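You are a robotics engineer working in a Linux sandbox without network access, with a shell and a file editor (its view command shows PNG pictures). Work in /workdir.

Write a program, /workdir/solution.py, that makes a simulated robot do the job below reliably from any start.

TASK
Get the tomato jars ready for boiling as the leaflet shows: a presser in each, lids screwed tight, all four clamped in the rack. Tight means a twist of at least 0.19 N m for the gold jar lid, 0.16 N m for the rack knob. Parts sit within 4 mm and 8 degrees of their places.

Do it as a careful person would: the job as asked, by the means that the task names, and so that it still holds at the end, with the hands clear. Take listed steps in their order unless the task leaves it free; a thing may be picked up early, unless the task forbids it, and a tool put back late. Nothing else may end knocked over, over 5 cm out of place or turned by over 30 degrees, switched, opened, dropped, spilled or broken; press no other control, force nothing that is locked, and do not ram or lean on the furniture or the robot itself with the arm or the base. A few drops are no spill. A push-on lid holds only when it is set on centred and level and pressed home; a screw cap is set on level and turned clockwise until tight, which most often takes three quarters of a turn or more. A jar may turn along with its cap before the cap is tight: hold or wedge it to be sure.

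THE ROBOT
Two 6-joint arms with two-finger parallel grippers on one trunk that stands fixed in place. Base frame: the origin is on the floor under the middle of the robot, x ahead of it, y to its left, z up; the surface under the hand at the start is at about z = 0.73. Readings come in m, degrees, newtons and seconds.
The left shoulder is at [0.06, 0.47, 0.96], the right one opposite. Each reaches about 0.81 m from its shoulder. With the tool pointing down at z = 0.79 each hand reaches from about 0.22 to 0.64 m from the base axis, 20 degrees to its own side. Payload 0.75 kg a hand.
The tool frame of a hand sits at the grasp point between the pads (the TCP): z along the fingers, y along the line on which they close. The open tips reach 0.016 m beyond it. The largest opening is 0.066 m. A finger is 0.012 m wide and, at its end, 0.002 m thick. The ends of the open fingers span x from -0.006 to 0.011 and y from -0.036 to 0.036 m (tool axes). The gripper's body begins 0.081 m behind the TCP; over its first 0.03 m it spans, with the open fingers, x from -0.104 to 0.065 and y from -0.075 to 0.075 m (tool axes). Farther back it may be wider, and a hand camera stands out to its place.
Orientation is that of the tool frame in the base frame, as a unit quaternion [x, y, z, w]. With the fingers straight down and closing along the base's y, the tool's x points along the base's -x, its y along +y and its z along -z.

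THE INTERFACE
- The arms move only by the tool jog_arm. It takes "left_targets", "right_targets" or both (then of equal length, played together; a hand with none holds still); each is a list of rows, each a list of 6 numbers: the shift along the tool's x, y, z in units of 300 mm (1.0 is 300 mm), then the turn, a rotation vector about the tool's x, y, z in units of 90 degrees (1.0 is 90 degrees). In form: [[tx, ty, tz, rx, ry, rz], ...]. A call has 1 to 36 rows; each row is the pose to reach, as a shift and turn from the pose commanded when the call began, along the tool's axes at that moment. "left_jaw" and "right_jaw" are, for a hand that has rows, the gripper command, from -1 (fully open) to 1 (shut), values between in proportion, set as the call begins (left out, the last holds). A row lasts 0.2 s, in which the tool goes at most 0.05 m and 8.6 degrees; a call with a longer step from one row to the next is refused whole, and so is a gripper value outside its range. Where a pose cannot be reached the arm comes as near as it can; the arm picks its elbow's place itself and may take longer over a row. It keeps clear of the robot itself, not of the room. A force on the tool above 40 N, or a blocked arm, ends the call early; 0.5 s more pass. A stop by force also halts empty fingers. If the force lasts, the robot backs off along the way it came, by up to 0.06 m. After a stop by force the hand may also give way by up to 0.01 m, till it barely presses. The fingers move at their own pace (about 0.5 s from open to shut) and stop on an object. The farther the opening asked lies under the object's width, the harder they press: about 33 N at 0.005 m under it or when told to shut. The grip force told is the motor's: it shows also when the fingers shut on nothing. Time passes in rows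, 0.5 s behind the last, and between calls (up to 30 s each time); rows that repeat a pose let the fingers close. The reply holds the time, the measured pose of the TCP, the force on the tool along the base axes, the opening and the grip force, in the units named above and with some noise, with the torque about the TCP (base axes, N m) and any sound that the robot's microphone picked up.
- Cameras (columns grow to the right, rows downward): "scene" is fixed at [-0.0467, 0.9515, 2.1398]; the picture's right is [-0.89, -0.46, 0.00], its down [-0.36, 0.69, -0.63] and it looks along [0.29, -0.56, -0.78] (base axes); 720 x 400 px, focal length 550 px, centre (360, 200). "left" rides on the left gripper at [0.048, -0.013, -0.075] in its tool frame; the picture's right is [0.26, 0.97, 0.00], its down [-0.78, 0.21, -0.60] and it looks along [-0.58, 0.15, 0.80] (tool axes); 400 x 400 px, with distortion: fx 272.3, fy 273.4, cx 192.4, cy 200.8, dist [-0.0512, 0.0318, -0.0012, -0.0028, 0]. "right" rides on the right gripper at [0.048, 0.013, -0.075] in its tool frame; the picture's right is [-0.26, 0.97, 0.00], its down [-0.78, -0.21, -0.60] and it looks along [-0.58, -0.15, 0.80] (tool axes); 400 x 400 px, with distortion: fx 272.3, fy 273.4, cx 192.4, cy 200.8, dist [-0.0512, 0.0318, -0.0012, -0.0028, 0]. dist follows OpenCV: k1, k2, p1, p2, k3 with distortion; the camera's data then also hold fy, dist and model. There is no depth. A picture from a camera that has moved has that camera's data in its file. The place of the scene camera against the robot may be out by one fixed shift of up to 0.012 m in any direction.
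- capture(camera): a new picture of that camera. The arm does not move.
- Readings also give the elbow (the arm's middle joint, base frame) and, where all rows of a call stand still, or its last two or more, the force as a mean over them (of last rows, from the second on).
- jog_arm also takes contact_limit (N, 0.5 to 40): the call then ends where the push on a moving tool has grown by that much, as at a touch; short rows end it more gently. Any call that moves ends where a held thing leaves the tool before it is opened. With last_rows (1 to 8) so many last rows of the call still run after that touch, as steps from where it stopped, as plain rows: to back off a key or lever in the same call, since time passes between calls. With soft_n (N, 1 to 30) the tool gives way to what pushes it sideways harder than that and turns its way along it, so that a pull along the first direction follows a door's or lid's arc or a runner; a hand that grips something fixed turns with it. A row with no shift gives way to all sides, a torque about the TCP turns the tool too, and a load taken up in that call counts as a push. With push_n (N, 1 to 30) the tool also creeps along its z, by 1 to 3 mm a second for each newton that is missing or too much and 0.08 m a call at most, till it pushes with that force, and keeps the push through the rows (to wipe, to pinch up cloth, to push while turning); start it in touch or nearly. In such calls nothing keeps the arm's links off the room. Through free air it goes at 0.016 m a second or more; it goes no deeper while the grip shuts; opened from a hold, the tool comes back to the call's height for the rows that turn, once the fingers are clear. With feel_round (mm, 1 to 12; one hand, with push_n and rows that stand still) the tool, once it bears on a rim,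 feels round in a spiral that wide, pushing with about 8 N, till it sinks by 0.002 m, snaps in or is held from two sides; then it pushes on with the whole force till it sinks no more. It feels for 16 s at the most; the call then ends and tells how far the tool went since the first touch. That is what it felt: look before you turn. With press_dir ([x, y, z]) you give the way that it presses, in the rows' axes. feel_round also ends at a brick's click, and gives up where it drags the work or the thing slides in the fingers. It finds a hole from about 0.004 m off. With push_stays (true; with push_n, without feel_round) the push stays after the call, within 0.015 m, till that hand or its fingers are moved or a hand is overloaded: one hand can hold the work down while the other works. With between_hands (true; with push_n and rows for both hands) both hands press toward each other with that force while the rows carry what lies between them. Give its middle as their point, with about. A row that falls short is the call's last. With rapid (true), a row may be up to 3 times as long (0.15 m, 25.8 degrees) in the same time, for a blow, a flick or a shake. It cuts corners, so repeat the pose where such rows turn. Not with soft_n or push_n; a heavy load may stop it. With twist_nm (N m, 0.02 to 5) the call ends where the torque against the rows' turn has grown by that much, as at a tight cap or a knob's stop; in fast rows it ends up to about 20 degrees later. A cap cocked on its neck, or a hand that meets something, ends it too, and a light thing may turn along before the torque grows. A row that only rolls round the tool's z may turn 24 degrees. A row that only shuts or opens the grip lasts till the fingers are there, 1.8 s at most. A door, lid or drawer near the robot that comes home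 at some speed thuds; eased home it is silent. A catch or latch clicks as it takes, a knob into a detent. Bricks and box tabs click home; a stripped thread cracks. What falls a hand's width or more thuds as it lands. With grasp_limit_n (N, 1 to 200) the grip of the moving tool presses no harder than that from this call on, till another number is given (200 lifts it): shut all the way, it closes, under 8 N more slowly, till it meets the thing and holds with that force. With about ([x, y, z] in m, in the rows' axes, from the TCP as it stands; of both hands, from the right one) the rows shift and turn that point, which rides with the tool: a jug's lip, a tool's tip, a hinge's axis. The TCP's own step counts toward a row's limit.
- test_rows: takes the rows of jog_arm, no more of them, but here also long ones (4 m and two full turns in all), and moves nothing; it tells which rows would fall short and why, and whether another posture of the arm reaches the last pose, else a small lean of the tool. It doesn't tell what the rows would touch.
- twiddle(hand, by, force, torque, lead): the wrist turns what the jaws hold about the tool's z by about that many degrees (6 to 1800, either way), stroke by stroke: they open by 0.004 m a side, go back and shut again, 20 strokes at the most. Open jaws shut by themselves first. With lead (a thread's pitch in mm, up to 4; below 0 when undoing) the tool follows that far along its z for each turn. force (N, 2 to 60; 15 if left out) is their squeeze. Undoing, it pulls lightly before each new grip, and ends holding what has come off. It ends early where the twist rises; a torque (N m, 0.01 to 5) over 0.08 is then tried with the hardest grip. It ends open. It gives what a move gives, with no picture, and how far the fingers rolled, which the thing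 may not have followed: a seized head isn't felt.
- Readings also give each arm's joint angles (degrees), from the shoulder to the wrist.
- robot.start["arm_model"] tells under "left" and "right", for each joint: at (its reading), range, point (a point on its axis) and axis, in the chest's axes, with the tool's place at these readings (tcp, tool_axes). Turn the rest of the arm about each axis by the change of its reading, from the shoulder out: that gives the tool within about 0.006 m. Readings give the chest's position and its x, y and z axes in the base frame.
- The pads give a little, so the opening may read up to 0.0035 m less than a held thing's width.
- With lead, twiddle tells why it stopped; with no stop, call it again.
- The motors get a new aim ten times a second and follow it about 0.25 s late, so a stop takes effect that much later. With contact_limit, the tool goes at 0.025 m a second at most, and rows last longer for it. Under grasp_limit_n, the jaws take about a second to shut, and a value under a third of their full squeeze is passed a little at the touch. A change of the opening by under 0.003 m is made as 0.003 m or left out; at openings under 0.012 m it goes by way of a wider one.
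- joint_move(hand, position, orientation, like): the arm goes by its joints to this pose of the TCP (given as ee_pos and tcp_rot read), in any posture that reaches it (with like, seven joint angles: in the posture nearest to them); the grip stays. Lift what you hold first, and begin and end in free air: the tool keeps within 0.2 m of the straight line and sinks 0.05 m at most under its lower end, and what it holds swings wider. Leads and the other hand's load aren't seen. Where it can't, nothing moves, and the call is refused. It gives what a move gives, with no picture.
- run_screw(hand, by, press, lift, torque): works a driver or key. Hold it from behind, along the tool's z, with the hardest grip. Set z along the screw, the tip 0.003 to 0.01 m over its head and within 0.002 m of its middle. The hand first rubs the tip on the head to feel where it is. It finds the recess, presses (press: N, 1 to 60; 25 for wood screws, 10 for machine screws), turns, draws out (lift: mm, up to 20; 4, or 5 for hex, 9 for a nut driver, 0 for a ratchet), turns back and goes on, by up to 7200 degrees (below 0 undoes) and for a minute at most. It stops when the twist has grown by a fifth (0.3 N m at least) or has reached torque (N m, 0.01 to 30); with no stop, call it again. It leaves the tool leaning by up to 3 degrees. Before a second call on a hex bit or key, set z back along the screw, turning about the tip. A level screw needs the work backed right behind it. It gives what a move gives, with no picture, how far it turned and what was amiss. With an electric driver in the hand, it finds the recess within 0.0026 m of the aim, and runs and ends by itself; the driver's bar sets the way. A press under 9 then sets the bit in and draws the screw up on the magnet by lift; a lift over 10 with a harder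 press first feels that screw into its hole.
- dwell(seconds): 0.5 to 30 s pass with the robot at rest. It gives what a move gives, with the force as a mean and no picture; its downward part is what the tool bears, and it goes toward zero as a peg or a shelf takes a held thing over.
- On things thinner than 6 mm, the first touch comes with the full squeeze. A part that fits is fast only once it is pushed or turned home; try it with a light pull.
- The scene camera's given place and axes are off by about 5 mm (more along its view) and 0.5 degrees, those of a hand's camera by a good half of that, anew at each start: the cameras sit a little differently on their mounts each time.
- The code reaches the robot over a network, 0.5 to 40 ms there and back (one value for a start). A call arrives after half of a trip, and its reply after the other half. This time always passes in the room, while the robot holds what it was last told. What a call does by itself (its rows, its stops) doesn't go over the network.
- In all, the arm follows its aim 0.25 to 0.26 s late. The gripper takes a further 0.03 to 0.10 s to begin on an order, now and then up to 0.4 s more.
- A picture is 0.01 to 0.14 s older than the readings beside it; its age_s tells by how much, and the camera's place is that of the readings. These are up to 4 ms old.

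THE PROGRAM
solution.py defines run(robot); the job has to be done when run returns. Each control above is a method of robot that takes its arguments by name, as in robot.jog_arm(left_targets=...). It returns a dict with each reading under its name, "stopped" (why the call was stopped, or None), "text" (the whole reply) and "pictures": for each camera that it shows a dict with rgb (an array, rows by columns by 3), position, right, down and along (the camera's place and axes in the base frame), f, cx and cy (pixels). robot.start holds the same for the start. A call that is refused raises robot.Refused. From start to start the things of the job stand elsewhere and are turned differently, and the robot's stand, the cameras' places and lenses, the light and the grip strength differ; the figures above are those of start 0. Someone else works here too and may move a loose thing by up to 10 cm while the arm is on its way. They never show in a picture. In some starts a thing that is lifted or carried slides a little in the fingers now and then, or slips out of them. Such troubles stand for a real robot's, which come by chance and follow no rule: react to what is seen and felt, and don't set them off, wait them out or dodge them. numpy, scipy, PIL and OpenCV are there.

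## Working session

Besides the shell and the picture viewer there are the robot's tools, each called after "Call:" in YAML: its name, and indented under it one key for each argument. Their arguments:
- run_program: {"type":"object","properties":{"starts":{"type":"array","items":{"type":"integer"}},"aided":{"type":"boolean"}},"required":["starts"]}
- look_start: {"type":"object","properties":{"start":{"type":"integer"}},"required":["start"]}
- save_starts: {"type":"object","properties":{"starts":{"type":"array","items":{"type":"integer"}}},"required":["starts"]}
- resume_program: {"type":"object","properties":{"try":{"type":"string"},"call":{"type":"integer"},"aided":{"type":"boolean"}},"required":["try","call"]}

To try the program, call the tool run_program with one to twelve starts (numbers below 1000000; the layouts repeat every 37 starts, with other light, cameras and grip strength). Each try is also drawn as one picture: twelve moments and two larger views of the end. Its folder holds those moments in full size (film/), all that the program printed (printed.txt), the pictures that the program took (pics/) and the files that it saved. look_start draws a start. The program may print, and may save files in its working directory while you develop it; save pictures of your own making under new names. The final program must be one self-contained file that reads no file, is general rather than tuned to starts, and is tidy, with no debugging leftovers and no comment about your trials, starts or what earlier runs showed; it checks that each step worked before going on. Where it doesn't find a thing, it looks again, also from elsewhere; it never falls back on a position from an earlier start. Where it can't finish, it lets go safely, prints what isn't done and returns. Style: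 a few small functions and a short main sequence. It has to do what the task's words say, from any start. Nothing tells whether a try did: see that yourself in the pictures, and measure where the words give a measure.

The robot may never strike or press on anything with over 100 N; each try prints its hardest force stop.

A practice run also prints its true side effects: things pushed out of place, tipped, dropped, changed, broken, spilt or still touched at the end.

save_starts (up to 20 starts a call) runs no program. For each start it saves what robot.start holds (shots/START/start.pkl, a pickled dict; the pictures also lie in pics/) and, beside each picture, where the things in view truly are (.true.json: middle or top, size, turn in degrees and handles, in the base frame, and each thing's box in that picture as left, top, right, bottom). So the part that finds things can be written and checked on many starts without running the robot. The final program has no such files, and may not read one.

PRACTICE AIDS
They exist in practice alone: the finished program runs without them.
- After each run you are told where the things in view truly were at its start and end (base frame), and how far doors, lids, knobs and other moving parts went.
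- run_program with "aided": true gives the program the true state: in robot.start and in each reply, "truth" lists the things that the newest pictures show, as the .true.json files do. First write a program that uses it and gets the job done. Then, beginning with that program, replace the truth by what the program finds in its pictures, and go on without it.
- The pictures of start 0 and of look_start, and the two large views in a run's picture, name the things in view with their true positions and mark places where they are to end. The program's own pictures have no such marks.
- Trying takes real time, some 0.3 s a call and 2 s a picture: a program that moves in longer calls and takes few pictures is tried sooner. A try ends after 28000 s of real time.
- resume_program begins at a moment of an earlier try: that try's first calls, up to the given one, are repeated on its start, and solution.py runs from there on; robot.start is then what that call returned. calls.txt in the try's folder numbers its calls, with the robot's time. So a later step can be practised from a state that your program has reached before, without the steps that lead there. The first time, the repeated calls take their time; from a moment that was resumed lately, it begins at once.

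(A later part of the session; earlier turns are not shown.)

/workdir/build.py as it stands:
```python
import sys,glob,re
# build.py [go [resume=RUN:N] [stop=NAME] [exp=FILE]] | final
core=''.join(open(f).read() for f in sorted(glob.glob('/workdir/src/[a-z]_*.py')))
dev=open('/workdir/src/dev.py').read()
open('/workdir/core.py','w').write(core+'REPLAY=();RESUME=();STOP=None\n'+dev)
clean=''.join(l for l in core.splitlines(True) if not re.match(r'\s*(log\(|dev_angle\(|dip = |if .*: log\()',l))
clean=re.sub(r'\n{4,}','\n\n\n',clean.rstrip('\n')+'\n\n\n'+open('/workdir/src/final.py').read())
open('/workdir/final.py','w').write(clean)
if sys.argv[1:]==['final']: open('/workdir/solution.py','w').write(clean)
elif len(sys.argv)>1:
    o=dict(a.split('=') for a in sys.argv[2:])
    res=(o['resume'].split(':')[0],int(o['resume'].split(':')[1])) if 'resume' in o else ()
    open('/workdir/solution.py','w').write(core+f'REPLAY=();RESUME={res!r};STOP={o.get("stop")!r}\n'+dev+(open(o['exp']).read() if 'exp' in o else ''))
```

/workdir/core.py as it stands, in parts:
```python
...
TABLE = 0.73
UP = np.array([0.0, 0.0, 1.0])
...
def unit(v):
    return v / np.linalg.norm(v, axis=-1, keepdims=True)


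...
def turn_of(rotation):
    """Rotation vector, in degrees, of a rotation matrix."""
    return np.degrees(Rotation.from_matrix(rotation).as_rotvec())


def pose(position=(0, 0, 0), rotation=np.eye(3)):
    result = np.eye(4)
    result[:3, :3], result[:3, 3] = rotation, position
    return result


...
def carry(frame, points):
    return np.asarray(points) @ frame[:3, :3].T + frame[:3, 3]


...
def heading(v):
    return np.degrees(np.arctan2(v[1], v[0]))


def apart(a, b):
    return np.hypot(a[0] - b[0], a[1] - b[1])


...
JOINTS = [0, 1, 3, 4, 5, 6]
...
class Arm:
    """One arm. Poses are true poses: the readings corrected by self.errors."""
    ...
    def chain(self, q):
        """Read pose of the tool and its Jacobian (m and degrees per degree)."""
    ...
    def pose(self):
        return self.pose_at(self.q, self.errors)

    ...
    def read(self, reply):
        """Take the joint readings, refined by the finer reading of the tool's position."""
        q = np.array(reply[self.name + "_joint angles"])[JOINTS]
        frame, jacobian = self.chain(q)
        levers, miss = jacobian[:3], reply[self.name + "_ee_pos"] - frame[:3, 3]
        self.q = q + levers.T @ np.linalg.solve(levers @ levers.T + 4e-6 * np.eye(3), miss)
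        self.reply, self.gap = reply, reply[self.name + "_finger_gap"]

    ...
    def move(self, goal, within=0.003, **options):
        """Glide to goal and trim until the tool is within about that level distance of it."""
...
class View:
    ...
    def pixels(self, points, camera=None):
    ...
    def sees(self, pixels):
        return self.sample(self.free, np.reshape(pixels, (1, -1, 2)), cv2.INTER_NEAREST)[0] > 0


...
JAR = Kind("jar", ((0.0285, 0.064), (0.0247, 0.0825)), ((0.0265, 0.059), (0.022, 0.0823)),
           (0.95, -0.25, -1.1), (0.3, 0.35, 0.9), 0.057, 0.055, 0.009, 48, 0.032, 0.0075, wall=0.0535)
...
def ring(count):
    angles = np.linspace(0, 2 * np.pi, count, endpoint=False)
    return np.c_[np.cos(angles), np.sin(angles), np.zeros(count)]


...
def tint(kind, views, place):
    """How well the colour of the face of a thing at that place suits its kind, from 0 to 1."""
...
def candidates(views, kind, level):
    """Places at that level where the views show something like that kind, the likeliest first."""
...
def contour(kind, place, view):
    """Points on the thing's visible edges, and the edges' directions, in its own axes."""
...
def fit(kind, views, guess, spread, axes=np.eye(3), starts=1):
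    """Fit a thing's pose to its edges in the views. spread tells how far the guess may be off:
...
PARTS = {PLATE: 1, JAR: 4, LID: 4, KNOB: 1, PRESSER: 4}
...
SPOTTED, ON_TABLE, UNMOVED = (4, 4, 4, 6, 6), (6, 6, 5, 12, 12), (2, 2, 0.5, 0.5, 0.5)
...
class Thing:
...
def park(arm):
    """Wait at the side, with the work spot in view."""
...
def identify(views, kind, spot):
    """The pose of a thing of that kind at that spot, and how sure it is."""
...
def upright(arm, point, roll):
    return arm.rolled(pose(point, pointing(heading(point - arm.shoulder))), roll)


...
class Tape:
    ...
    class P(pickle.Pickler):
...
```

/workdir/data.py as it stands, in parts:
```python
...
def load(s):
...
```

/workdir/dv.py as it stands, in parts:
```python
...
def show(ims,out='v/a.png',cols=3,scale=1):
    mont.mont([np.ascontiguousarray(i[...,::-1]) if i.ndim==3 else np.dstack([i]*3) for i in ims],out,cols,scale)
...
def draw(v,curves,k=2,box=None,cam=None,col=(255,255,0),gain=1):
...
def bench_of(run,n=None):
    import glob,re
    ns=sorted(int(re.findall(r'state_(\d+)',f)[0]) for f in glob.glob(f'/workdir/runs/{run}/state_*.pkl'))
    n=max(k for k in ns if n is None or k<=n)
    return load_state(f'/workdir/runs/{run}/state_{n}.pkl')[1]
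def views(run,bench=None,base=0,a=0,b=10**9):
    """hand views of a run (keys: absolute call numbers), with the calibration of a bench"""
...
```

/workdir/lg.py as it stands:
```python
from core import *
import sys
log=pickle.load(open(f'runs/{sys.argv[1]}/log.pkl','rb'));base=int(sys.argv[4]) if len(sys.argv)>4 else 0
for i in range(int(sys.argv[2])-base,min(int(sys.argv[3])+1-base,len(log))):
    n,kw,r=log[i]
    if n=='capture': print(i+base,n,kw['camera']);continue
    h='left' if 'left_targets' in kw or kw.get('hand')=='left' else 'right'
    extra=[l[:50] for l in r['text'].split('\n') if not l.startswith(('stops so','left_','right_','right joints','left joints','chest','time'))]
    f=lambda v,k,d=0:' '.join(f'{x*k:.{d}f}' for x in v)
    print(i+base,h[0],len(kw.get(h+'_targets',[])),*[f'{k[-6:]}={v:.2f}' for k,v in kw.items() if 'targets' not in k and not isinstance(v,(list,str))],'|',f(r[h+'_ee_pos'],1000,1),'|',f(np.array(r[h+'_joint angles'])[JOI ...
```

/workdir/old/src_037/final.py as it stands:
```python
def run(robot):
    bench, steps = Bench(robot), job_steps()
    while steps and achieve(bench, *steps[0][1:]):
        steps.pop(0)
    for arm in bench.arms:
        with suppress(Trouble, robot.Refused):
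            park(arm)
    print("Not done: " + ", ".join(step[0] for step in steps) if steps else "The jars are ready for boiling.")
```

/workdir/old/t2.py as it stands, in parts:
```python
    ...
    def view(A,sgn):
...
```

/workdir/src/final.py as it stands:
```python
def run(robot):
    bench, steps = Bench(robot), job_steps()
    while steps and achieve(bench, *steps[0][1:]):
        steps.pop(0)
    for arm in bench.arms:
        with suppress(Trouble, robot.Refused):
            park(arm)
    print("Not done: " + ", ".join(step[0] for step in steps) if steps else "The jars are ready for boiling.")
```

```bash
cd /workdir && python lg.py 046_start38 1039 1080 | cut -c1-170
```

```text
1039 l 4 | 227.9 14.5 840.0 | 71 33 84 -3 61 161 | 43.9 | 2 -5 35 | 0.19 left hand out of reach, approached as far as the a
1040 l 4 | 227.9 14.5 840.0 | 71 33 84 -3 61 161 | 43.9 | 2 -9 34 | 0.23 left hand out of reach, approached as far as the a
1041 l 4 | 228.0 14.5 840.0 | 71 33 84 -3 61 161 | 43.9 | 2 -9 35 | 0.2 left hand out of reach, approached as far as the a
1042 l 36 | 228.8 14.5 840.3 | 71 33 84 -3 61 175 | 43.9 | -2 8 30 | -0.28 left hand out of reach, approached as far as the a
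1043 l 36 | 230.5 15.6 840.5 | 70 33 84 -2 61 175 | 43.9 | -3 5 30 | -0.1 left hand out of reach, approached as far as the a
1044 l 36 | 232.2 16.0 840.4 | 70 33 84 -1 61 175 | 43.7 | -1 0 31 | -0.08 left hand out of reach, approached as far as the a
1045 l 36 | 233.3 16.3 840.6 | 69 33 84 0 61 175 | 43.7 | 0 -4 31 | -0.09 left hand out of reach, approached as far as the a
1046 l 36 | 234.8 17.0 840.8 | 68 33 84 1 61 175 | 43.4 | -0 -4 32 | -0.03 left hand out of reach, approached as far as the a
1047 l 36 | 236.2 17.9 840.9 | 68 33 84 2 61 175 | 43.4 | -2 -1 31 | -0.01 left hand out of reach, approached as far as the a
1048 l 1 | 236.4 17.9 840.9 | 68 33 84 2 61 175 | 43.4 | -1 -1 30 | 0.02
1049 l 36 | 238.9 18.6 840.7 | 67 33 84 4 61 175 | 43.4 | 0 -7 34 | -0.1 left hand out of reach, approached as far as the a
1050 l 36 | 239.8 18.7 840.8 | 66 33 84 5 61 175 | 43.4 | 3 -13 32 | -0.05 left hand out of reach, approached as far as the a
1051 l 25 | 240.1 19.0 840.8 | 66 33 84 5 61 175 | 43.4 | -2 -5 32 | -0.12 left hand out of reach, approached as far as the a
1052 l 36 | 241.3 19.8 840.9 | 66 33 85 6 61 175 | 43.4 | -2 -3 29 | -0.13 left hand out of reach, approached as far as the a
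1053 l 36 | 242.2 19.9 840.8 | 66 33 85 7 61 175 | 43.4 | 0 -7 33 | -0.17 left hand out of reach, approached as far as the a
1054 l 15 | 243.4 20.1 840.8 | 65 33 85 8 60 175 | 43.4 | -0 -8 32 | -0.12 left hand out of reach, approached as far as the a
1055 l 36 | 244.9 19.4 840.7 | 65 33 85 9 60 175 | 43.4 | 2 -12 35 | -0.15 left hand out of reach, approached as far as the a
1056 l 36 | 245.7 19.9 840.7 | 64 33 85 9 60 175 | 43.4 | -1 -7 32 | -0.12 left hand out of reach, approached as far as the a
1057 l 14 | 246.4 19.9 840.4 | 64 33 86 10 59 175 | 43.4 | 1 -8 32 | -0.2 left hand out of reach, approached as far as the a
1058 l 36 | 248.5 19.8 840.5 | 63 33 86 11 59 175 | 43.4 | 1 -13 34 | -0.15 left hand out of reach, approached as far as the a
1059 l 36 | 249.0 19.6 840.5 | 63 33 86 12 58 175 | 43.4 | 3 -12 34 | -0.32 left hand out of reach, approached as far as the a
1060 l 14 | 250.2 20.8 840.2 | 63 32 86 13 58 175 | 43.4 | 1 -12 33 | -0.14 left hand out of reach, approached as far as the a
1061 l 36 | 251.4 20.5 840.2 | 62 32 86 14 58 175 | 43.4 | -1 -10 35 | -0.21 left hand out of reach, approached as far as the a
1062 l 36 | 252.3 20.6 839.8 | 62 32 87 14 58 175 | 43.4 | 1 -11 36 | -0.41 left hand out of reach, approached as far as the a
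1063 l 13 | 255.1 22.2 839.4 | 61 32 87 15 57 175 | 45.5 | -1 -8 34 | -0.23 left hand out of reach, approached as far as the a
1064 l 36 | 257.4 21.6 838.9 | 61 32 88 16 56 175 | 45.8 | 0 -13 36 | -0.18 left hand out of reach, approached as far as the a
1065 l 36 | 258.8 21.4 838.7 | 60 32 88 17 56 175 | 46.0 | 1 -15 34 | -0.27 left hand out of reach, approached as far as the a
1066 l 12 | 260.8 21.7 838.1 | 60 32 88 18 55 175 | 46.5 | -0 -13 33 | -0.07 left hand out of reach, approached as far as the a
1067 l 36 | 279.4 32.2 832.1 | 58 32 90 18 53 175 | 42.4 | 3 -9 30 | 0.15 left hand out of reach, approached as far as the a
1068 l 36 | 279.4 32.2 832.1 | 58 32 90 18 53 175 | 42.1 | 5 -13 29 | -0.1 left hand out of reach, approached as far as the a
1069 l 12 | 279.7 32.1 832.1 | 57 32 90 19 53 175 | 41.9 | 3 -12 29 | -0.15 left hand out of reach, approached as far as the a
1070 l 36 | 280.2 32.4 831.8 | 57 32 90 19 53 175 | 41.6 | 3 -15 31 | -0.08 left hand out of reach, approached as far as the a
1071 l 36 | 280.4 32.4 831.9 | 57 32 90 20 52 175 | 41.6 | 3 -13 29 | 0.0 left hand out of reach, approached as far as the a
1072 l 11 | 280.8 32.5 832.3 | 57 32 91 21 52 175 | 41.3 | 3 -16 32 | -0.12 left hand out of reach, approached as far as the a
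1073 l 36 | 281.1 32.5 832.3 | 57 32 91 21 51 175 | 41.1 | 4 -18 33 | -0.22 left hand out of reach, approached as far as the a
1074 l 36 | 281.9 31.5 833.2 | 56 31 92 23 50 175 | 43.7 | -0 -1 1 | 0.06 left hand out of reach, approached as far as the a stopped in row 2 (left hand): the force on th
1075 l 3 ft_jaw=-0.57 | 279.8 29.5 835.1 | 57 31 92 22 50 175 | 51.2 | -2 1 1 | -0.07
1076 l 6 | 277.7 31.6 848.8 | 57 30 91 22 52 175 | 51.5 | 1 -3 -5 | -0.12 left hand out of reach, approached as far as the a
1077 l 12 | 277.7 32.6 862.2 | 56 28 91 22 54 175 | 51.5 | -2 -1 -6 | -0.04 left hand out of reach, approached as far as the a
1078 l 8 | 280.7 32.9 869.6 | 56 27 91 23 54 175 | 51.5 | 0 -2 -6 | -0.01 left hand out of reach, approached as far as the a
1079 l 7 | 282.7 32.9 875.3 | 56 27 90 23 56 175 | 51.5 | -1 2 -7 | 0.03 left hand out of reach, approached as far as the a
1080 r 3 ht_jaw=-1.00 | 299.4 -268.9 998.0 | 26 -16 123 25 63 -73 | 65.8 | 2 1 0 | 0.03
```

View /workdir/runs/046_start38/film.png

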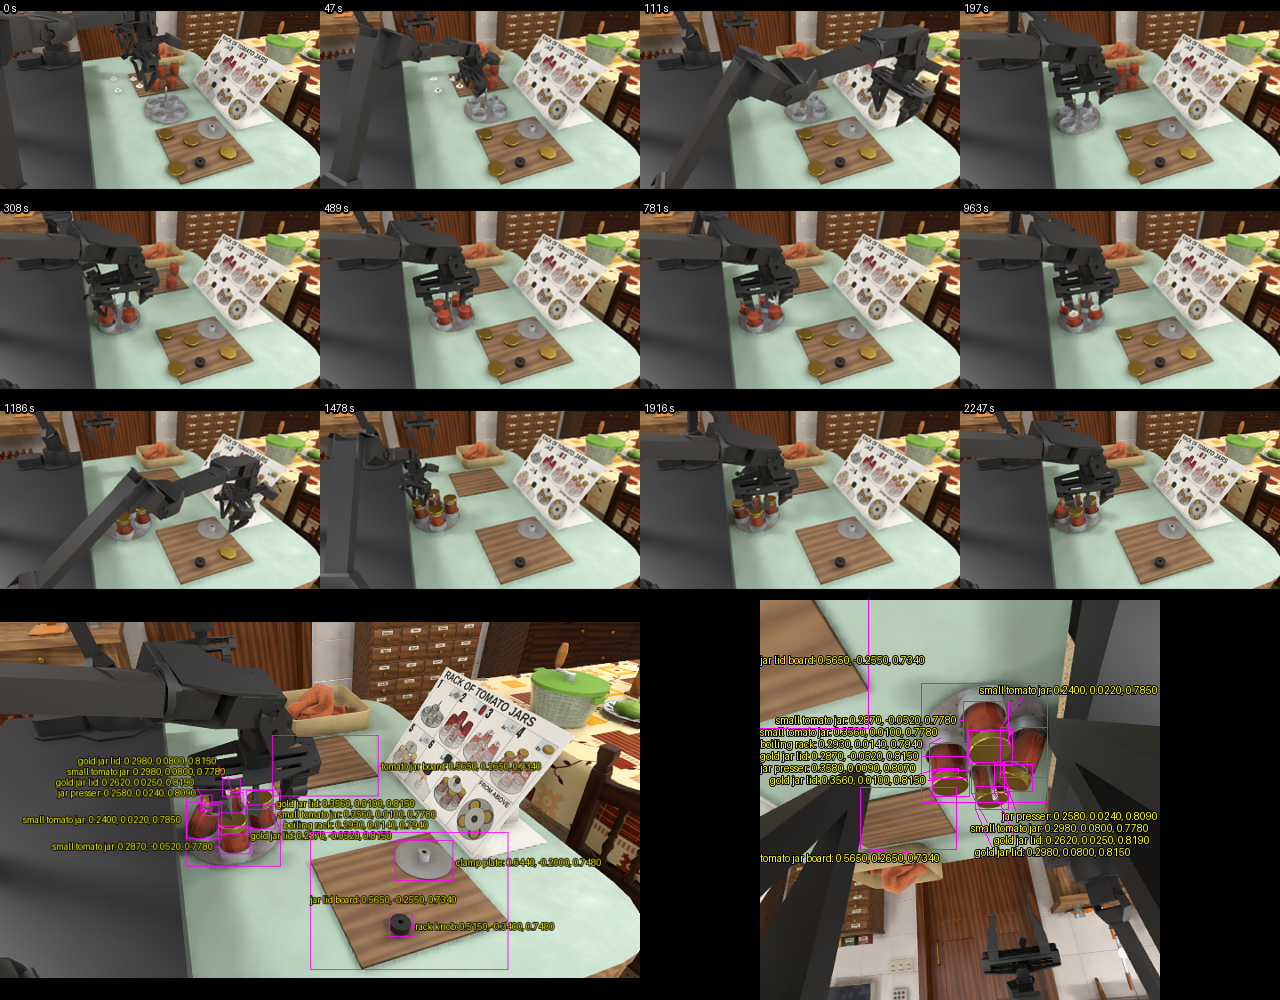

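```bash
cd /workdir && python lg.py 046_start38 1012 1039 | cut -c1-150; cat > t75.py <<'E'
from core import *
import glob,collections,re
log=pickle.load(open('runs/046_start38/log.pkl','rb'))
for i in (1021,1030,1038,1039,1042): print(i,[l for l in log[i][2]['text'].split('\n') if 'reach' in l])
print(np.array(log[0][2]['arm_model']['left']['range']).T)
for f in sorted(glob.glob('runs/04[0-6]*/log.pkl')):
    log=pickle.load(open(f,'rb'))
    hit=[i for i,(n,k,r) in enumerate(log) if 'reach' in r.get('text','')]
    if hit: print(f.split('/')[1],len(hit),hit[:12])
E
python t75.py
```

```text
1012 l 2 | 296.3 75.5 836.4 | 61 30 91 -4 59 -25 | 44.5 | -0 -0 28 | 0.53
1013 l 6 | 295.2 76.8 844.7 | 61 29 91 -4 60 -26 | 43.9 | -1 0 -7 | -0.14
1014 capture right
1015 l 6 | 295.1 77.0 888.4 | 61 25 88 -4 67 -26 | 43.9 | 2 -2 -4 | 0.06
1016 l 16 ft_jaw=-1.00 | 242.5 34.9 895.3 | 71 22 93 -11 57 42 | 66.0 | 5 -12 -1 | -0.06
1017 capture left
1018 l 20 ft_jaw=-1.00 | 294.4 28.7 895.3 | 65 35 70 -6 78 -37 | 66.0 | -7 14 -2 | 0.17
1019 capture left
1020 l 36 | 240.8 11.5 877.7 | 70 31 80 -3 67 123 | 66.0 | 7 -14 -2 | -0.08
1021 l 15 | 230.5 16.4 875.0 | 71 30 82 -4 67 162 | 66.0 | 5 -14 -1 | -0.1
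1022 l 5 ft_jaw=-0.33 | 228.3 15.0 859.5 | 71 32 83 -4 64 162 | 43.9 | 1 -3 4 | -0.05
1023 capture right
1024 capture right
1025 l 7 | 227.8 15.1 844.8 | 71 33 84 -3 63 162 | 43.9 | 0 -3 4 | -0.08
1026 l 6 | 228.0 14.9 840.2 | 71 34 84 -3 62 162 | 43.9 | -0 0 6 | -0.06
1027 l 7 | 227.9 14.8 840.1 | 71 33 84 -3 61 162 | 43.9 | -0 1 28 | -0.07
1028 l 7 | 227.9 14.8 840.1 | 71 33 84 -3 61 162 | 43.9 | -2 4 30 | 0.13
1029 l 7 | 227.9 14.7 840.1 | 71 33 84 -3 61 162 | 43.9 | 1 -5 34 | 0.12
1030 l 4 | 227.9 14.7 840.0 | 71 33 84 -3 61 161 | 43.9 | 2 -6 33 | 0.26 left hand out of reach, approached as far as the a
1031 l 4 | 227.9 14.7 840.0 | 71 33 84 -3 61 161 | 43.9 | 1 -5 33 | 0.26 left hand out of reach, approached as far as the a
1032 l 4 | 227.9 14.6 840.0 | 71 33 84 -3 61 161 | 43.9 | 0 -5 33 | 0.17 left hand out of reach, approached as far as the a
1033 l 4 | 227.9 14.6 840.0 | 71 33 84 -3 61 161 | 43.9 | 2 -5 33 | 0.22 left hand out of reach, approached as far as the a
1034 l 4 | 227.9 14.6 840.0 | 71 33 84 -3 61 161 | 43.9 | 2 -6 34 | 0.22 left hand out of reach, approached as far as the a
1035 l 4 | 227.9 14.6 840.0 | 71 33 84 -3 61 161 | 43.9 | 2 -5 33 | 0.15 left hand out of reach, approached as far as the a
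1036 l 4 | 227.9 14.6 840.0 | 71 33 84 -3 61 161 | 43.9 | 1 -5 33 | 0.22 left hand out of reach, approached as far as the a
1037 l 4 | 227.9 14.6 840.0 | 71 33 84 -3 61 161 | 43.9 | 1 -5 33 | 0.21 left hand out of reach, approached as far as the a
1038 l 4 | 227.9 14.6 840.0 | 71 33 84 -3 61 161 | 43.9 | 1 -6 34 | 0.19 left hand out of reach, approached as far as the a
1039 l 4 | 227.9 14.5 840.0 | 71 33 84 -3 61 161 | 43.9 | 2 -5 35 | 0.19 left hand out of reach, approached as far as the a
1021 []
1030 ["left hand out of reach, approached as far as the arm can: row 1 (row 1: the arm would meet the robot's body; short by 0.0 m and 5.0 degrees)"]
1038 ["left hand out of reach, approached as far as the arm can: row 1 (row 1: the arm would meet the robot's body; short by 0.001 m and 7.0 degrees)"]
1039 ["left hand out of reach, approached as far as the arm can: row 1 (row 1: the arm would meet the robot's body; short by 0.001 m and 7.0 degrees)"]
1042 ['left hand out of reach, approached as far as the arm can: row 13 (row 13: joint 6 at its end (1 is at the shoulder); short by 0.002 m and 3.0 degrees)']
[[-175. -104.    0.    2. -175. -105. -175.]
 [ 175.   70.    0.  178.  175.  126.  175.]]
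044_start45 4 [567, 568, 569, 570]
045_start39 76 [1010, 1011, 1012, 1013, 1014, 1015, 1016, 1017, 1018, 1019, 1020, 1021]
045_start43 11 [986, 987, 988, 989, 990, 1017, 1018, 1019, 1020, 1021, 1022]
046_start38 91 [1030, 1031, 1032, 1033, 1034, 1035, 1036, 1037, 1038, 1039, 1040, 1041]
```

```bash
cd /workdir && cat > t76.py <<'E'
from core import *
import glob,collections,re
for run in('044_start45','045_start39','045_start43','046_start38'):
    log=pickle.load(open(f'runs/{run}/log.pkl','rb'));last=-9
    for i,(n,k,r) in enumerate(log):
        if 'reach' in r.get('text',''):
            if i>last+1:
                h='left' if 'left_targets' in k else 'right'
                R=Rotation.from_quat(r[h+'_tcp_rot']).as_matrix()
                print(run,i,h,np.array(r[h+'_ee_pos'])*1000,'x heading %.0f'%heading(R[:,0]),'z',R[:,2],np.array(r[h+'_joint angles'])[JOINTS],[l[55:] for l in r['text'].split('\n') if 'reach' in l])
            last=i
# lowest x at which full turns worked
X=[]
for f in sorted(glob.glob('runs/04[0-6]*/log.txt')):
    L=open(f).read().split('\n')
    for i,l in enumerate(L):
        if '== tighten_lid' in l:
            for m in L[i+1:i+4]:
                if 'fit lid' in m: X.append((*[float(v) for v in re.findall(r'-?\d+\.\d*',m)][:2],f.split('/')[1]));break
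print(sorted(X)[:16])
E
python t76.py; python lg.py 044_start45 560 580 | cut -c1-110
```

```text
044_start45 567 right [234.1 -33.8 832.5] x heading -98 z [ 0.01 -0.03 -1.  ] [ 68.8  33.   86.3  -1.5  62.2 -12.3] ["an: row 1 (row 1: the arm would meet the robot's body; short by 0.0 m and 5.0 degrees)"]
045_start39 1010 left [224.9   1.1 842. ] x heading -89 z [-0.01 -0.02 -1.  ] [ 70.3  35.4  79.9   0.8  63.7 160.7] ["n: row 1 (row 1: the arm would meet the robot's body; short by 0.0 m and 5.0 degrees)"]
045_start39 1029 left [226.8   1.3 842.4] x heading -74 z [-0.02 -0.03 -1.  ] [ 69.7  35.4  79.9   1.9  63.6 174.9] ['n: row 3 (row 3: joint 6 at its end (1 is at the shoulder); short by 0.003 m and 3.0 degrees)']
045_start39 1056 left [224.3   3.4 840.1] x heading 137 z [ 0.01 -0.01 -1.  ] [70.6 35.4 80.4 -0.1 63.7 28. ] ["n: row 1 (row 1: the arm would meet the robot's body; short by 0.004 m and 1.0 degrees)"]
045_start39 1092 left [224.9   3.2 839.9] x heading 137 z [ 0.   -0.01 -1.  ] [70.6 35.3 80.6  0.  63.3 27.8] ["n: row 1 (row 1: the arm would meet the robot's body; short by 0.004 m and 1.0 degrees)"]
045_start39 1122 left [225.5   1.5 839.2] x heading 137 z [ 0.01 -0.02 -1.  ] [70.6 35.6 80.2 -0.1 63.2 27.7] ["n: row 2 (row 2: the arm would meet the robot's body; short by 0.003 m and 0.0 degrees)"]
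045_start39 1156 left [224.8   2.7 838.9] x heading 137 z [ 0.   -0.02 -1.  ] [70.5 35.5 80.5  0.2 63.1 27.7] ["n: row 1 (row 1: the arm would meet the robot's body; short by 0.004 m and 1.0 degrees)"]
045_start39 1188 left [225.2   3.7 838.6] x heading 138 z [ 0.01 -0.02 -1.  ] [70.5 35.3 80.8 -0.1 62.9 28. ] ["n: row 1 (row 1: the arm would meet the robot's body; short by 0.003 m and 1.0 degrees)"]
045_start39 1221 left [224.8   1.7 838. ] x heading 137 z [ 0.   -0.01 -1.  ] [70.6 35.8 80.1  0.2 63.3 27.6] ["n: row 1 (row 1: the arm would meet the robot's body; short by 0.003 m and 1.0 degrees)"]
045_start39 1302 left [225.8  -0.6 837.8] x heading 138 z [ 0.01 -0.02 -1.  ] [70.6 36.1 79.5  0.  63.4 28.1] ["n: row 2 (row 2: the arm would meet the robot's body; short by 0.005 m and 1.0 degrees)"]
045_start39 1335 left [226.4   0.3 838.1] x heading 137 z [ 0.01 -0.02 -1.  ] [70.5 36.  79.7  0.  63.3 27.9] ["n: row 2 (row 2: the arm would meet the robot's body; short by 0.005 m and 1.0 degrees)"]
045_start43 986 left [232.5  -0.3 835.7] x heading 129 z [ 0.   -0.02 -1.  ] [69.8 36.8 78.7  0.2 63.7 18.9] ["n: row 1 (row 1: the arm would meet the robot's body; short by 0.0 m and 3.0 degrees)"]
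045_start43 1017 left [232.2  -0.6 835.8] x heading 133 z [ 0.   -0.02 -1.  ] [69.8 36.8 78.7  0.2 63.7 22.8] ["n: row 2 (row 2: the arm would meet the robot's body; short by 0.0 m and 3.0 degrees)"]
046_start38 1030 left [227.9  14.7 840. ] x heading -91 z [ 0.06 -0.   -1.  ] [ 71.   33.3  84.2  -3.3  61.2 161. ] ["n: row 1 (row 1: the arm would meet the robot's body; short by 0.0 m and 5.0 degrees)"]
046_start38 1049 left [238.9  18.6 840.7] x heading -70 z [-0.05 -0.05 -1.  ] [ 66.8  33.2  84.2   4.3  61.1 175.1] ['n: row 3 (row 3: joint 6 at its end (1 is at the shoulder); short by 0.001 m and 4.0 degrees)']
046_start38 1076 left [277.7  31.6 848.8] x heading -48 z [-0.17 -0.28 -0.94] [ 56.6  29.5  91.4  22.   52.5 175.2] ['n: row 3 (row 3: joint 6 at its end (1 is at the shoulder); short by 0.016 m and 1.0 degrees)']
046_start38 1081 left [286.4  31.5 877.5] x heading -47 z [-0.17 -0.32 -0.93] [ 55.3  26.9  90.2  22.8  54.9 175.3] ['n: row 4 (row 4: joint 6 at its end (1 is at the shoulder); short by 0.005 m and 3.0 degrees)']
046_start38 1089 left [313.8  49.4 899.3] x heading -37 z [-0.07 -0.44 -0.89] [ 51.   20.9  97.2  27.4  46.8 175.3] ['n: row 3 (row 3: joint 6 at its end (1 is at the shoulder); short by 0.003 m and 2.0 degrees)']
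046_start38 1091 left [322.6  59.7 907.4] x heading -34 z [-0.05 -0.47 -0.88] [ 49.3  18.8  99.2  28.7  45.7 175.3] ['n: row 4 (row 4: joint 6 at its end (1 is at the shoulder); short by 0.005 m and 3.0 degrees)']
046_start38 1093 left [329.   65.7 915.5] x heading -31 z [-0.03 -0.49 -0.87] [ 48.1  17.2 100.7  30.   44.3 175.3] ['n: row 3 (row 3: joint 6 at its end (1 is at the shoulder); short by 0.003 m and 2.0 degrees)']
046_start38 1095 left [333.9  73.1 923.6] x heading -29 z [-0.01 -0.51 -0.86] [ 47.   15.4 102.1  30.9  43.6 175.5] ['n: row 3 (row 3: joint 6 at its end (1 is at the shoulder); short by 0.003 m and 2.0 degrees)']
046_start38 1097 left [337.   76.8 931.5] x heading -27 z [ 0.01 -0.53 -0.85] [ 46.3  13.9 103.   31.8  42.8 175.4] ['n: row 3 (row 3: joint 6 at its end (1 is at the shoulder); short by 0.004 m and 2.0 degrees)']
046_start38 1099 left [341.3  80.9 939.3] x heading -25 z [ 0.04 -0.55 -0.83] [ 45.5  12.5 104.   32.7  41.8 175.4] ['n: row 3 (row 3: joint 6 at its end (1 is at the shoulder); short by 0.004 m and 2.0 degrees)']
046_start38 1101 left [343.9  85.8 939.1] x heading -24 z [ 0.04 -0.55 -0.83] [ 44.9  12.  104.9  33.1  41.1 174.8] ['n: row 2 (row 2: joint 6 at its end (1 is at the shoulder); short by 0.014 m and 2.0 degrees)']
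046_start38 1103 left [344.2  87.6 938.6] x heading -24 z [ 0.05 -0.55 -0.83] [ 44.8  11.7 105.4  33.2  40.7 175.2] ['n: row 2 (row 2: joint 6 at its end (1 is at the shoulder); short by 0.008 m and 1.0 degrees)']
046_start38 1107 left [348.2  86.9 941.8] x heading -22 z [ 0.07 -0.57 -0.82] [ 44.6  11.3 105.7  33.8  39.4 175.3] ['n: row 4 (row 4: joint 6 at its end (1 is at the shoulder); short by 0.004 m and 4.0 degrees)']
046_start38 1109 left [350.5  90.1 950.9] x heading -21 z [ 0.1  -0.58 -0.81] [ 44.2   9.8 106.5  34.   38.4 175.6] ['n: row 3 (row 3: joint 6 at its end (1 is at the shoulder); short by 0.004 m and 2.0 degrees)']
046_start38 1111 left [352.4  91.4 949.2] x heading -20 z [ 0.1  -0.58 -0.81] [ 43.9   9.8 107.1  34.8  37.6 175.4] ['n: row 3 (row 3: joint 6 at its end (1 is at the shoulder); short by 0.004 m and 2.0 degrees)']
046_start38 1113 left [355.4  94.4 946. ] x heading -18 z [ 0.11 -0.59 -0.8 ] [ 43.5   9.8 107.9  35.8  36.4 175. ] ['n: row 3 (row 3: joint 6 at its end (1 is at the shoulder); short by 0.014 m and 2.0 degrees)']
046_start38 1115 left [357.7  95.9 950.8] x heading -17 z [ 0.14 -0.59 -0.79] [ 43.3   8.9 108.4  35.8  35.4 175.2] ['n: row 3 (row 3: joint 6 at its end (1 is at the shoulder); short by 0.003 m and 2.0 degrees)']
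046_start38 1117 left [359.9  96.7 949.5] x heading -16 z [ 0.15 -0.6  -0.79] [ 43.3   8.9 108.9  36.   34.3 175.3] ['n: row 4 (row 4: joint 6 at its end (1 is at the shoulder); short by 0.005 m and 4.0 degrees)']
046_start38 1119 left [364.1  99.3 948.3] x heading -15 z [ 0.17 -0.6  -0.78] [ 42.8   8.9 109.4  37.   33.1 175.3] ['n: row 4 (row 4: joint 6 at its end (1 is at the shoulder); short by 0.005 m and 4.0 degrees)']
046_start38 1121 left [365.8 100.6 947.4] x heading -14 z [ 0.17 -0.6  -0.78] [ 42.5   8.9 109.7  37.7  32.7 175.1] ['n: row 3 (row 3: joint 6 at its end (1 is at the shoulder); short by 0.014 m and 2.0 degrees)']
046_start38 1123 left [368.5 103.1 950.9] x heading -13 z [ 0.2  -0.61 -0.77] [ 42.4   8.1 110.6  37.9  31.1 175.2] ['n: row 4 (row 4: joint 6 at its end (1 is at the shoulder); short by 0.004 m and 4.0 degrees)']
046_start38 1129 left [381.3 108.4 955. ] x heading -8 z [ 0.26 -0.62 -0.74] [ 41.4   7.5 111.8  40.   27.3 175.3] ['n: row 3 (row 3: joint 6 at its end (1 is at the shoulder); short by 0.003 m and 2.0 degrees)']
046_start38 1143 left [405.7 134.9 951.8] x heading 10 z [ 0.45 -0.59 -0.67] [ 40.3   5.2 118.9  48.2  12.4 176.1] ['n: row 5 (row 5: joint 6 at its end (1 is at the shoulder); short by 0.005 m and 4.0 degrees)']
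[(227.12, 18.82, '046_start38'), (227.35, 20.66, '046_start38'), (227.46, 20.71, '046_start38'), (227.56, 8.85, '045_start39'), (228.17, -36.27, '046_start54'), (228.77, 6.5, '045_start39'), (235.61, 2.81, '045_start43'), (237.05, -29.28, '044_start45'), (237.17, -22.4, '046_start49'), (240.11, -86.54, '044_start7'), (240.4, -35.64, '040_start1'), (240.65, 38.25, '040_start23'), (241.94, 7.19, '044_start7'), (242.35, 42.48, '040_start19'), (242.55, -69.73, '040_start18'), (243.51, 86.99, '045_start46')]
560 r 7 | 233.4 -30.2 832.8 | 69 33 86 -1 62 -28 | 43.7 | -0 2 6 | -0.06
561 r 7 | 233.9 -30.4 832.5 | 69 33 86 -1 61 -28 | 43.7 | 1 4 31 | -0.11
562 r 7 | 233.8 -30.5 832.5 | 69 33 86 -1 62 -28 | 43.7 | -0 -0 28 | -0.14
563 r 7 | 233.9 -30.5 832.5 | 69 33 86 -1 61 -28 | 43.7 | 0 2 37 | -0.26
564 r 7 | 233.8 -33.3 832.6 | 69 33 86 -1 62 -28 | 44.1 | -0 4 35 | 0.07
565 r 2 | 234.0 -33.8 832.5 | 69 33 86 -2 62 -19 | 44.1 | 4 11 36 | 0.25
566 r 2 | 234.1 -33.8 832.5 | 69 33 86 -2 62 -12 | 44.1 | 4 10 34 | 0.35
567 r 2 | 234.1 -33.8 832.5 | 69 33 86 -2 62 -12 | 44.1 | 4 10 35 | 0.31 right hand out of reach, approached a
568 r 2 | 234.1 -33.8 832.5 | 69 33 86 -2 62 -12 | 44.1 | 3 10 34 | 0.23 right hand out of reach, approached a
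569 r 2 | 234.1 -33.8 832.4 | 69 33 86 -2 62 -12 | 44.1 | 4 9 35 | 0.24 right hand out of reach, approached as
570 r 2 | 234.0 -33.8 832.4 | 69 33 86 -2 62 -12 | 44.1 | 3 11 35 | 0.21 right hand out of reach, approached a
571 r 28 | 221.2 -34.5 839.6 | 68 32 86 4 65 -53 | 44.1 | -0 0 -6 | -0.1
572 r 36 | 220.1 -26.2 845.8 | 68 32 85 6 64 -55 | 44.1 | 6 11 -3 | 0.09
573 r 2 | 220.0 -26.9 845.9 | 68 32 85 5 64 -54 | 44.1 | 5 10 -4 | 0.05
574 r 12 | 233.3 -35.7 839.8 | 69 32 86 -1 64 -13 | 44.1 | -0 -4 1 | 0.09
575 capture left
576 r 7 | 232.2 -30.3 839.1 | 70 32 86 -2 62 -26 | 44.1 | -2 -5 1 | -0.14
577 r 4 | 232.6 -30.2 839.1 | 70 32 86 -3 62 -26 | 44.1 | -0 1 0 | -0.09
578 r 7 | 233.6 -28.2 832.9 | 70 33 86 -3 61 -26 | 44.1 | 0 0 4 | -0.11
579 r 7 | 234.0 -28.6 832.5 | 69 33 86 -2 61 -26 | 43.7 | -3 -5 30 | -0.08
580 r 7 | 234.1 -28.5 832.5 | 69 33 86 -2 61 -26 | 44.1 | 1 4 34 | -0.03
```

```bash
cd /workdir && cat > e17.py <<'E'

def run(robot):
    for name in('left','right'):
        arm=Arm(robot,name);other=Arm(robot,'left' if name=='right' else 'right')
        if name=='left': keep=(arm,other)
        else: other,arm=keep
        park(other)
        for gap in(0.044,0.066):
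          arm.move(upright(arm,np.array([.3,0,.93]),0),gap=gap)
          for y,z in((0,.835),(0,.82),(0,.81),(-.06*arm.mirror,.82)) if gap<.05 else((0,.82),(0,.79)):
            out=[]
            for x in np.arange(.26,.215,-.005):
                bad=[]
                for sign in(1,-1):
                    o=np.linalg.inv(arm.chain(arm.command)[0])
                    S=[o@upright(arm,np.array([x,y,z]),a) for a in sign*np.arange(0,163,9)]
                    try: r=robot.test_rows(**{name+'_targets':[np.r_[s[:3,3]/.3,turn_of(s[:3,:3])/90].tolist() for s in S]})
                    except Exception as e: print(e);return
                    if 'body' in r['text']: bad.append(sign);T=r['text']
                if bad: out.append((round(x*1000),bad))
                if len(out)>1: break
            print(name,gap,round(y,2),z,out)
    print(T[:600]);print(list(r))
E
python build.py go exp=e17.py
```

```text
(no output)
```

Call:
run_program:
  starts: [0]
  aided: true

```text
start 0: the program ran to its end; ended at 33 s after 227 calls; force stops 0; side effects: none; picture: runs/047_start0/film.png
truly, at the start (base frame, m): boiling rack middle [0.456, -0.041, 0.794], turned -93.0 degrees; small tomato jar middle [0.481, 0.145, 0.779], turned -45.0 degrees; jar presser middle [0.402, 0.113, 0.746], turned -90.0 degrees; small tomato jar middle [0.591, 0.274, 0.779], turned 78.0 degrees; jar presser middle [0.309, 0.285, 0.738], turned 3.0 degrees; small tomato jar middle [0.634, 0.146, 0.779], turned 171.0 degrees; jar presser middle [0.386, 0.323, 0.746], turned -42.0 degrees; small tomato jar middle [0.488, 0.314, 0.779], turned -77.0 degrees; jar presser middle [0.275, 0.18, 0.738], turned -7.0 degrees; clamp plate middle [0.595, -0.251, 0.748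], turned -92.0 degrees; gold jar lid middle [0.403, -0.304, 0.744], turned 41.0 degrees; gold jar lid middle [0.252, -0.263, 0.736], turned 178.0 degrees; gold jar lid middle [0.56, -0.375, 0.744], turned 90.0 degrees; gold jar lid middle [0.489, -0.306, 0.744], turned -92.0 degrees; rack knob middle [0.468, -0.21, 0.748], turned -93.0 degrees; tomato jar board middle [0.515, 0.215, 0.734], turned -90.0 degrees
truly, at the end (base frame, m): boiling rack middle [0.456, -0.041, 0.794], turned -93.0 degrees; small tomato jar middle [0.481, 0.145, 0.779], turned -45.0 degrees; jar presser middle [0.402, 0.113, 0.746], turned -90.0 degrees; small tomato jar middle [0.591, 0.274, 0.779], turned 78.0 degrees; jar presser middle [0.309, 0.285, 0.738], turned 3.0 degrees; small tomato jar middle [0.634, 0.146, 0.779], turned 171.0 degrees; jar presser middle [0.386, 0.323, 0.746], turned -42.0 degrees; small tomato jar middle [0.488, 0.314, 0.779], turned -77.0 degrees; jar presser middle [0.275, 0.18, 0.738], turned -7.0 degrees; clamp plate middle [0.595, -0.251, 0.748], turned -92.0 degrees; gold jar lid middle [0.252, -0.263, 0.736], turned 178.0 degrees; gold jar lid middle [0.56, -0.375, 0.744], turned 90.0 degrees; gold jar lid middle [0.489, -0.306, 0.744], turned -92.0 degrees; rack knob middle [0.468, -0.21, 0.748], turned -93.0 degrees; tomato jar board middle [0.515, 0.215, 0.734], turned -90.0 degrees; jar lid board middle [0.514, -0.302, 0.734], turned -92.0 degrees
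left 0.044 0 0.835 []
left 0.044 0 0.82 [(215, [1, -1])]
left 0.044 0 0.81 [(220, [1, -1]), (215, [1, -1])]
left 0.044 0.06 0.82 [(215, [1, -1])]
left 0.066 0 0.82 [(225, [1, -1]), (220, [1, -1])]
left 0.066 0 0.79 [(240, [1, -1]), (235, [1, -1])]
right 0.044 0 0.835 []
right 0.044 0 0.82 [(215, [1, -1])]
right 0.044 0 0.81 [(220, [1, -1]), (215, [1, -1])]
right 0.044 -0.06 0.82 [(215, [1, -1])]
right 0.066 0 0.82 [(225, [1, -1]), (220, [1, -1])]
right 0.066 0 0.79 [(240, [1, -1]), (235, [1, -1])]
right hand would fall short: row 1, 2, 3, 4, 5, 6, 7, 8, 9, 10, 11, 12, 13, 14, 15, 16, 17, 18, 19 (row 1: the arm would meet the robot's body; short by 0.008 m and 0.0 degrees; no clear posture reaches the last pose from here; it does with the tool turned by [9.0, 12.0, 0.0] degrees about the base axes)
['stopped', 'text', 'right hand would fall short', 'truth', 'pictures']
```

```bash
cd /workdir && cat > t77.py <<'E'
from dv import *
run='046_start49';b=bench_of(run,104);V=views(run,b,0,38,104);vs=list(V.values())
T=np.array([.667,.274,.735])
for name,vv in(('first',vs[:16]),('both',vs)):
    C=candidates(vv,JAR,TABLE+.005);print(name,np.round(np.array(C)[:,:2]*1000).tolist())
    for c in C:
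        if apart(c,T)<.05:
            p,s=identify(vv,JAR,c);print('  ',c*1000,p[:3,3]*1000,Thing(JAR,p).tilt,s,tint(JAR,vv,p))
ims=[]
for n,v in V.items():
    u=v.pixels(T+UP*.04)
    if (abs(u-200)<190).all() and v.sees(u)[0]:
        p,s=fit(JAR,[v],pose(T),SPOTTED,starts=4)
        print(n,round(unit(v.camera[:3,3]-T)[2],2),round(s,2),round(tint(JAR,[v],p),2))
        ims.append(draw(v,[carry(pose(T),contour(JAR,pose(T),v)[0])],k=3,box=(T+UP*.04,60)))
show(ims[:9],cols=3)
E
python t77.py
```

```text
first [[478.0, 180.0], [594.0, 158.0], [530.0, 316.0], [666.0, 274.0]]
   [666. 274. 735.] [665.79 275.04 735.78] 3.1509682425702574 0.5474848383823829 0.8977126459896314
both [[480.0, 180.0], [594.0, 158.0], [666.0, 274.0], [530.0, 316.0], [678.0, 480.0]]
   [666. 274. 735.] [666.95 273.98 735.21] 1.7325418335493774 0.5317544513375947 0.9139194456887815
45 0.86 0.62 0.92
49 0.76 0.83 0.93
51 0.6 0.76 0.83
56 0.49 0.95 0.96
58 0.57 0.72 0.93
77 0.76 0.81 0.95
81 0.94 0.61 0.95
85 0.6 0.72 0.85
87 0.53 0.73 0.86
92 0.55 0.75 0.94
94 0.54 0.77 0.93
```

View /workdir/v/a.png

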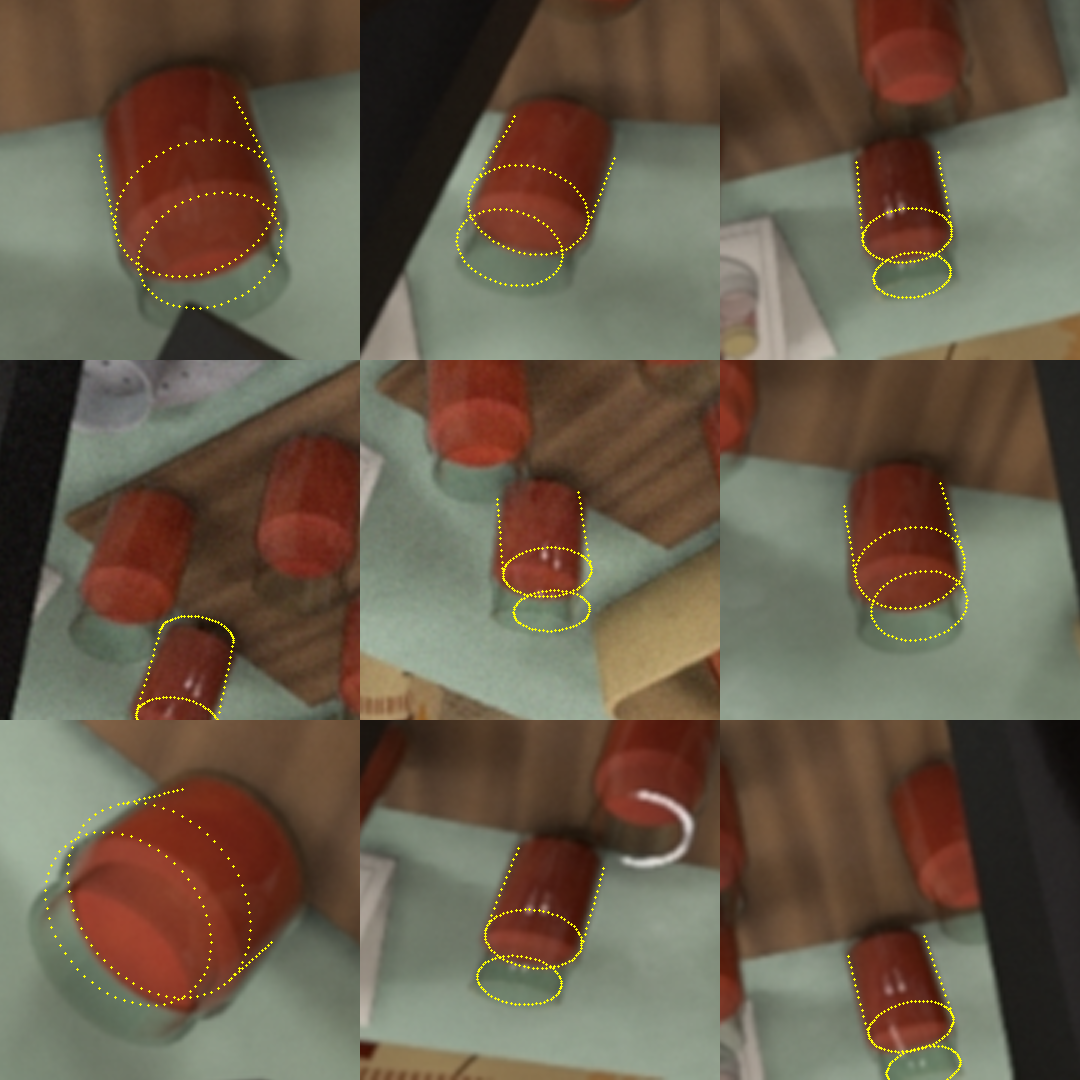

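```bash
cd /workdir && cat > t78.py <<'E'
from dv import *
import re,glob
from multiprocessing import Pool
N={'jar':'small tomato jar','presser':'jar presser','lid':'gold jar lid','clamp plate':'clamp plate','knob':'rack knob'}
def usable(views,kind,spot):
    rim = spot + UP * kind.rings[0][1] + kind.radius * ring(8)
    return [view for view in views if view.sees(view.pixels(rim)).mean() > 0.6 and unit(view.camera[:3, 3] - spot)[2] > 0.55]
def one(run):
    L=open(f'runs/{run}/log.txt').read()
    m=re.search(r'(\d+) == survey',L);m2=re.search(r'(\d+) survey \[',L)
    if not m: return run,[]
    a,e=int(m[1]),int(m2[1]);b=bench_of(run,e);vs=list(views(run,b,0,a+1,e).values())[:16];out=[]
    for kind in PARTS:
        T=[t['centre'] for v in vs for t in v.truth if t['name']==N[kind.name]]
        for c in candidates(vs,kind,TABLE+.005):
            true=any(apart(c,t)<.02 for t in T)
            if not true and not all(apart(c,t.face)>t.kind.radius+kind.radius/2 for t in [b.rack,*b.loose]): continue
            u=usable(vs,kind,c)
            if not u: out.append((kind.name,true,0,0,0,0,0,c));continue
            p,s=identify(vs,kind,c)
            arm=min(u,key=lambda v:np.linalg.norm(v.camera[:3,3]-c)).arm
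            mine=[v for v in u if v.arm is arm]
            p2,s2=identify(mine,kind,c)
            out.append((kind.name,true,s,s2,tint(kind,vs,p),tint(kind,vs,p2),len(mine),c))
    return run,out
runs=[f.split('/')[1] for f in sorted(glob.glob('runs/04[0-6]_*/log.pkl'))]
with Pool(2) as P: R=P.map(one,runs)
pickle.dump(R,open('v/r78.pkl','wb'))
for k in N:
    A=np.array([o[2:7] for r,O in R for o in O if o[0]==k and o[1]]);B=np.array([o[2:7] for r,O in R for o in O if o[0]==k and not o[1]]).reshape(-1,5)
    print(k,len(A),'joint',np.sort(A[:,0])[:5],'one',np.sort(A[:,1])[:5],'tint',np.sort(A[:,3])[:3])
    print('   false',len(B),'joint',np.sort(B[B[:,2]>.3,0])[::-1][:5],'one',np.sort(B[B[:,3]>.3,1])[::-1][:5])
E
OMP_NUM_THREADS=1 timeout 570 python t78.py
```

```text
jar 80 joint [0.55 0.63 0.64 0.7  0.71] one [0.55 0.61 0.68 0.72 0.73] tint [0.74 0.83 0.84]
   false 5 joint [0.51 0.49 0.48 0.45 0.44] one [0.51 0.49 0.48 0.45 0.44]
presser 80 joint [0.72 0.77 0.78 0.78 0.79] one [0.75 0.75 0.76 0.83 0.83] tint [0.63 0.64 0.67]
   false 112 joint [0.65 0.59 0.57 0.57 0.57] one [0.67 0.65 0.59 0.59 0.57]
lid 80 joint [0.81 0.81 0.82 0.83 0.83] one [0.81 0.83 0.83 0.83 0.84] tint [0.46 0.49 0.5 ]
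   false 1 joint [] one []
clamp plate 20 joint [0.8  0.82 0.87 0.89 0.9 ] one [0.82 0.85 0.87 0.89 0.92] tint [0.65 0.71 0.8 ]
   false 59 joint [0.51 0.51 0.5  0.49 0.49] one [0.57 0.55 0.54 0.53 0.52]
knob 20 joint [0.85 0.87 0.88 0.88 0.89] one [0.87 0.89 0.9  0.91 0.91] tint [0.68 0.7  0.7 ]
   false 151 joint [0.49 0.47 0.43 0.41 0.4 ] one [0.51 0.45 0.45 0.44 0.41]
```

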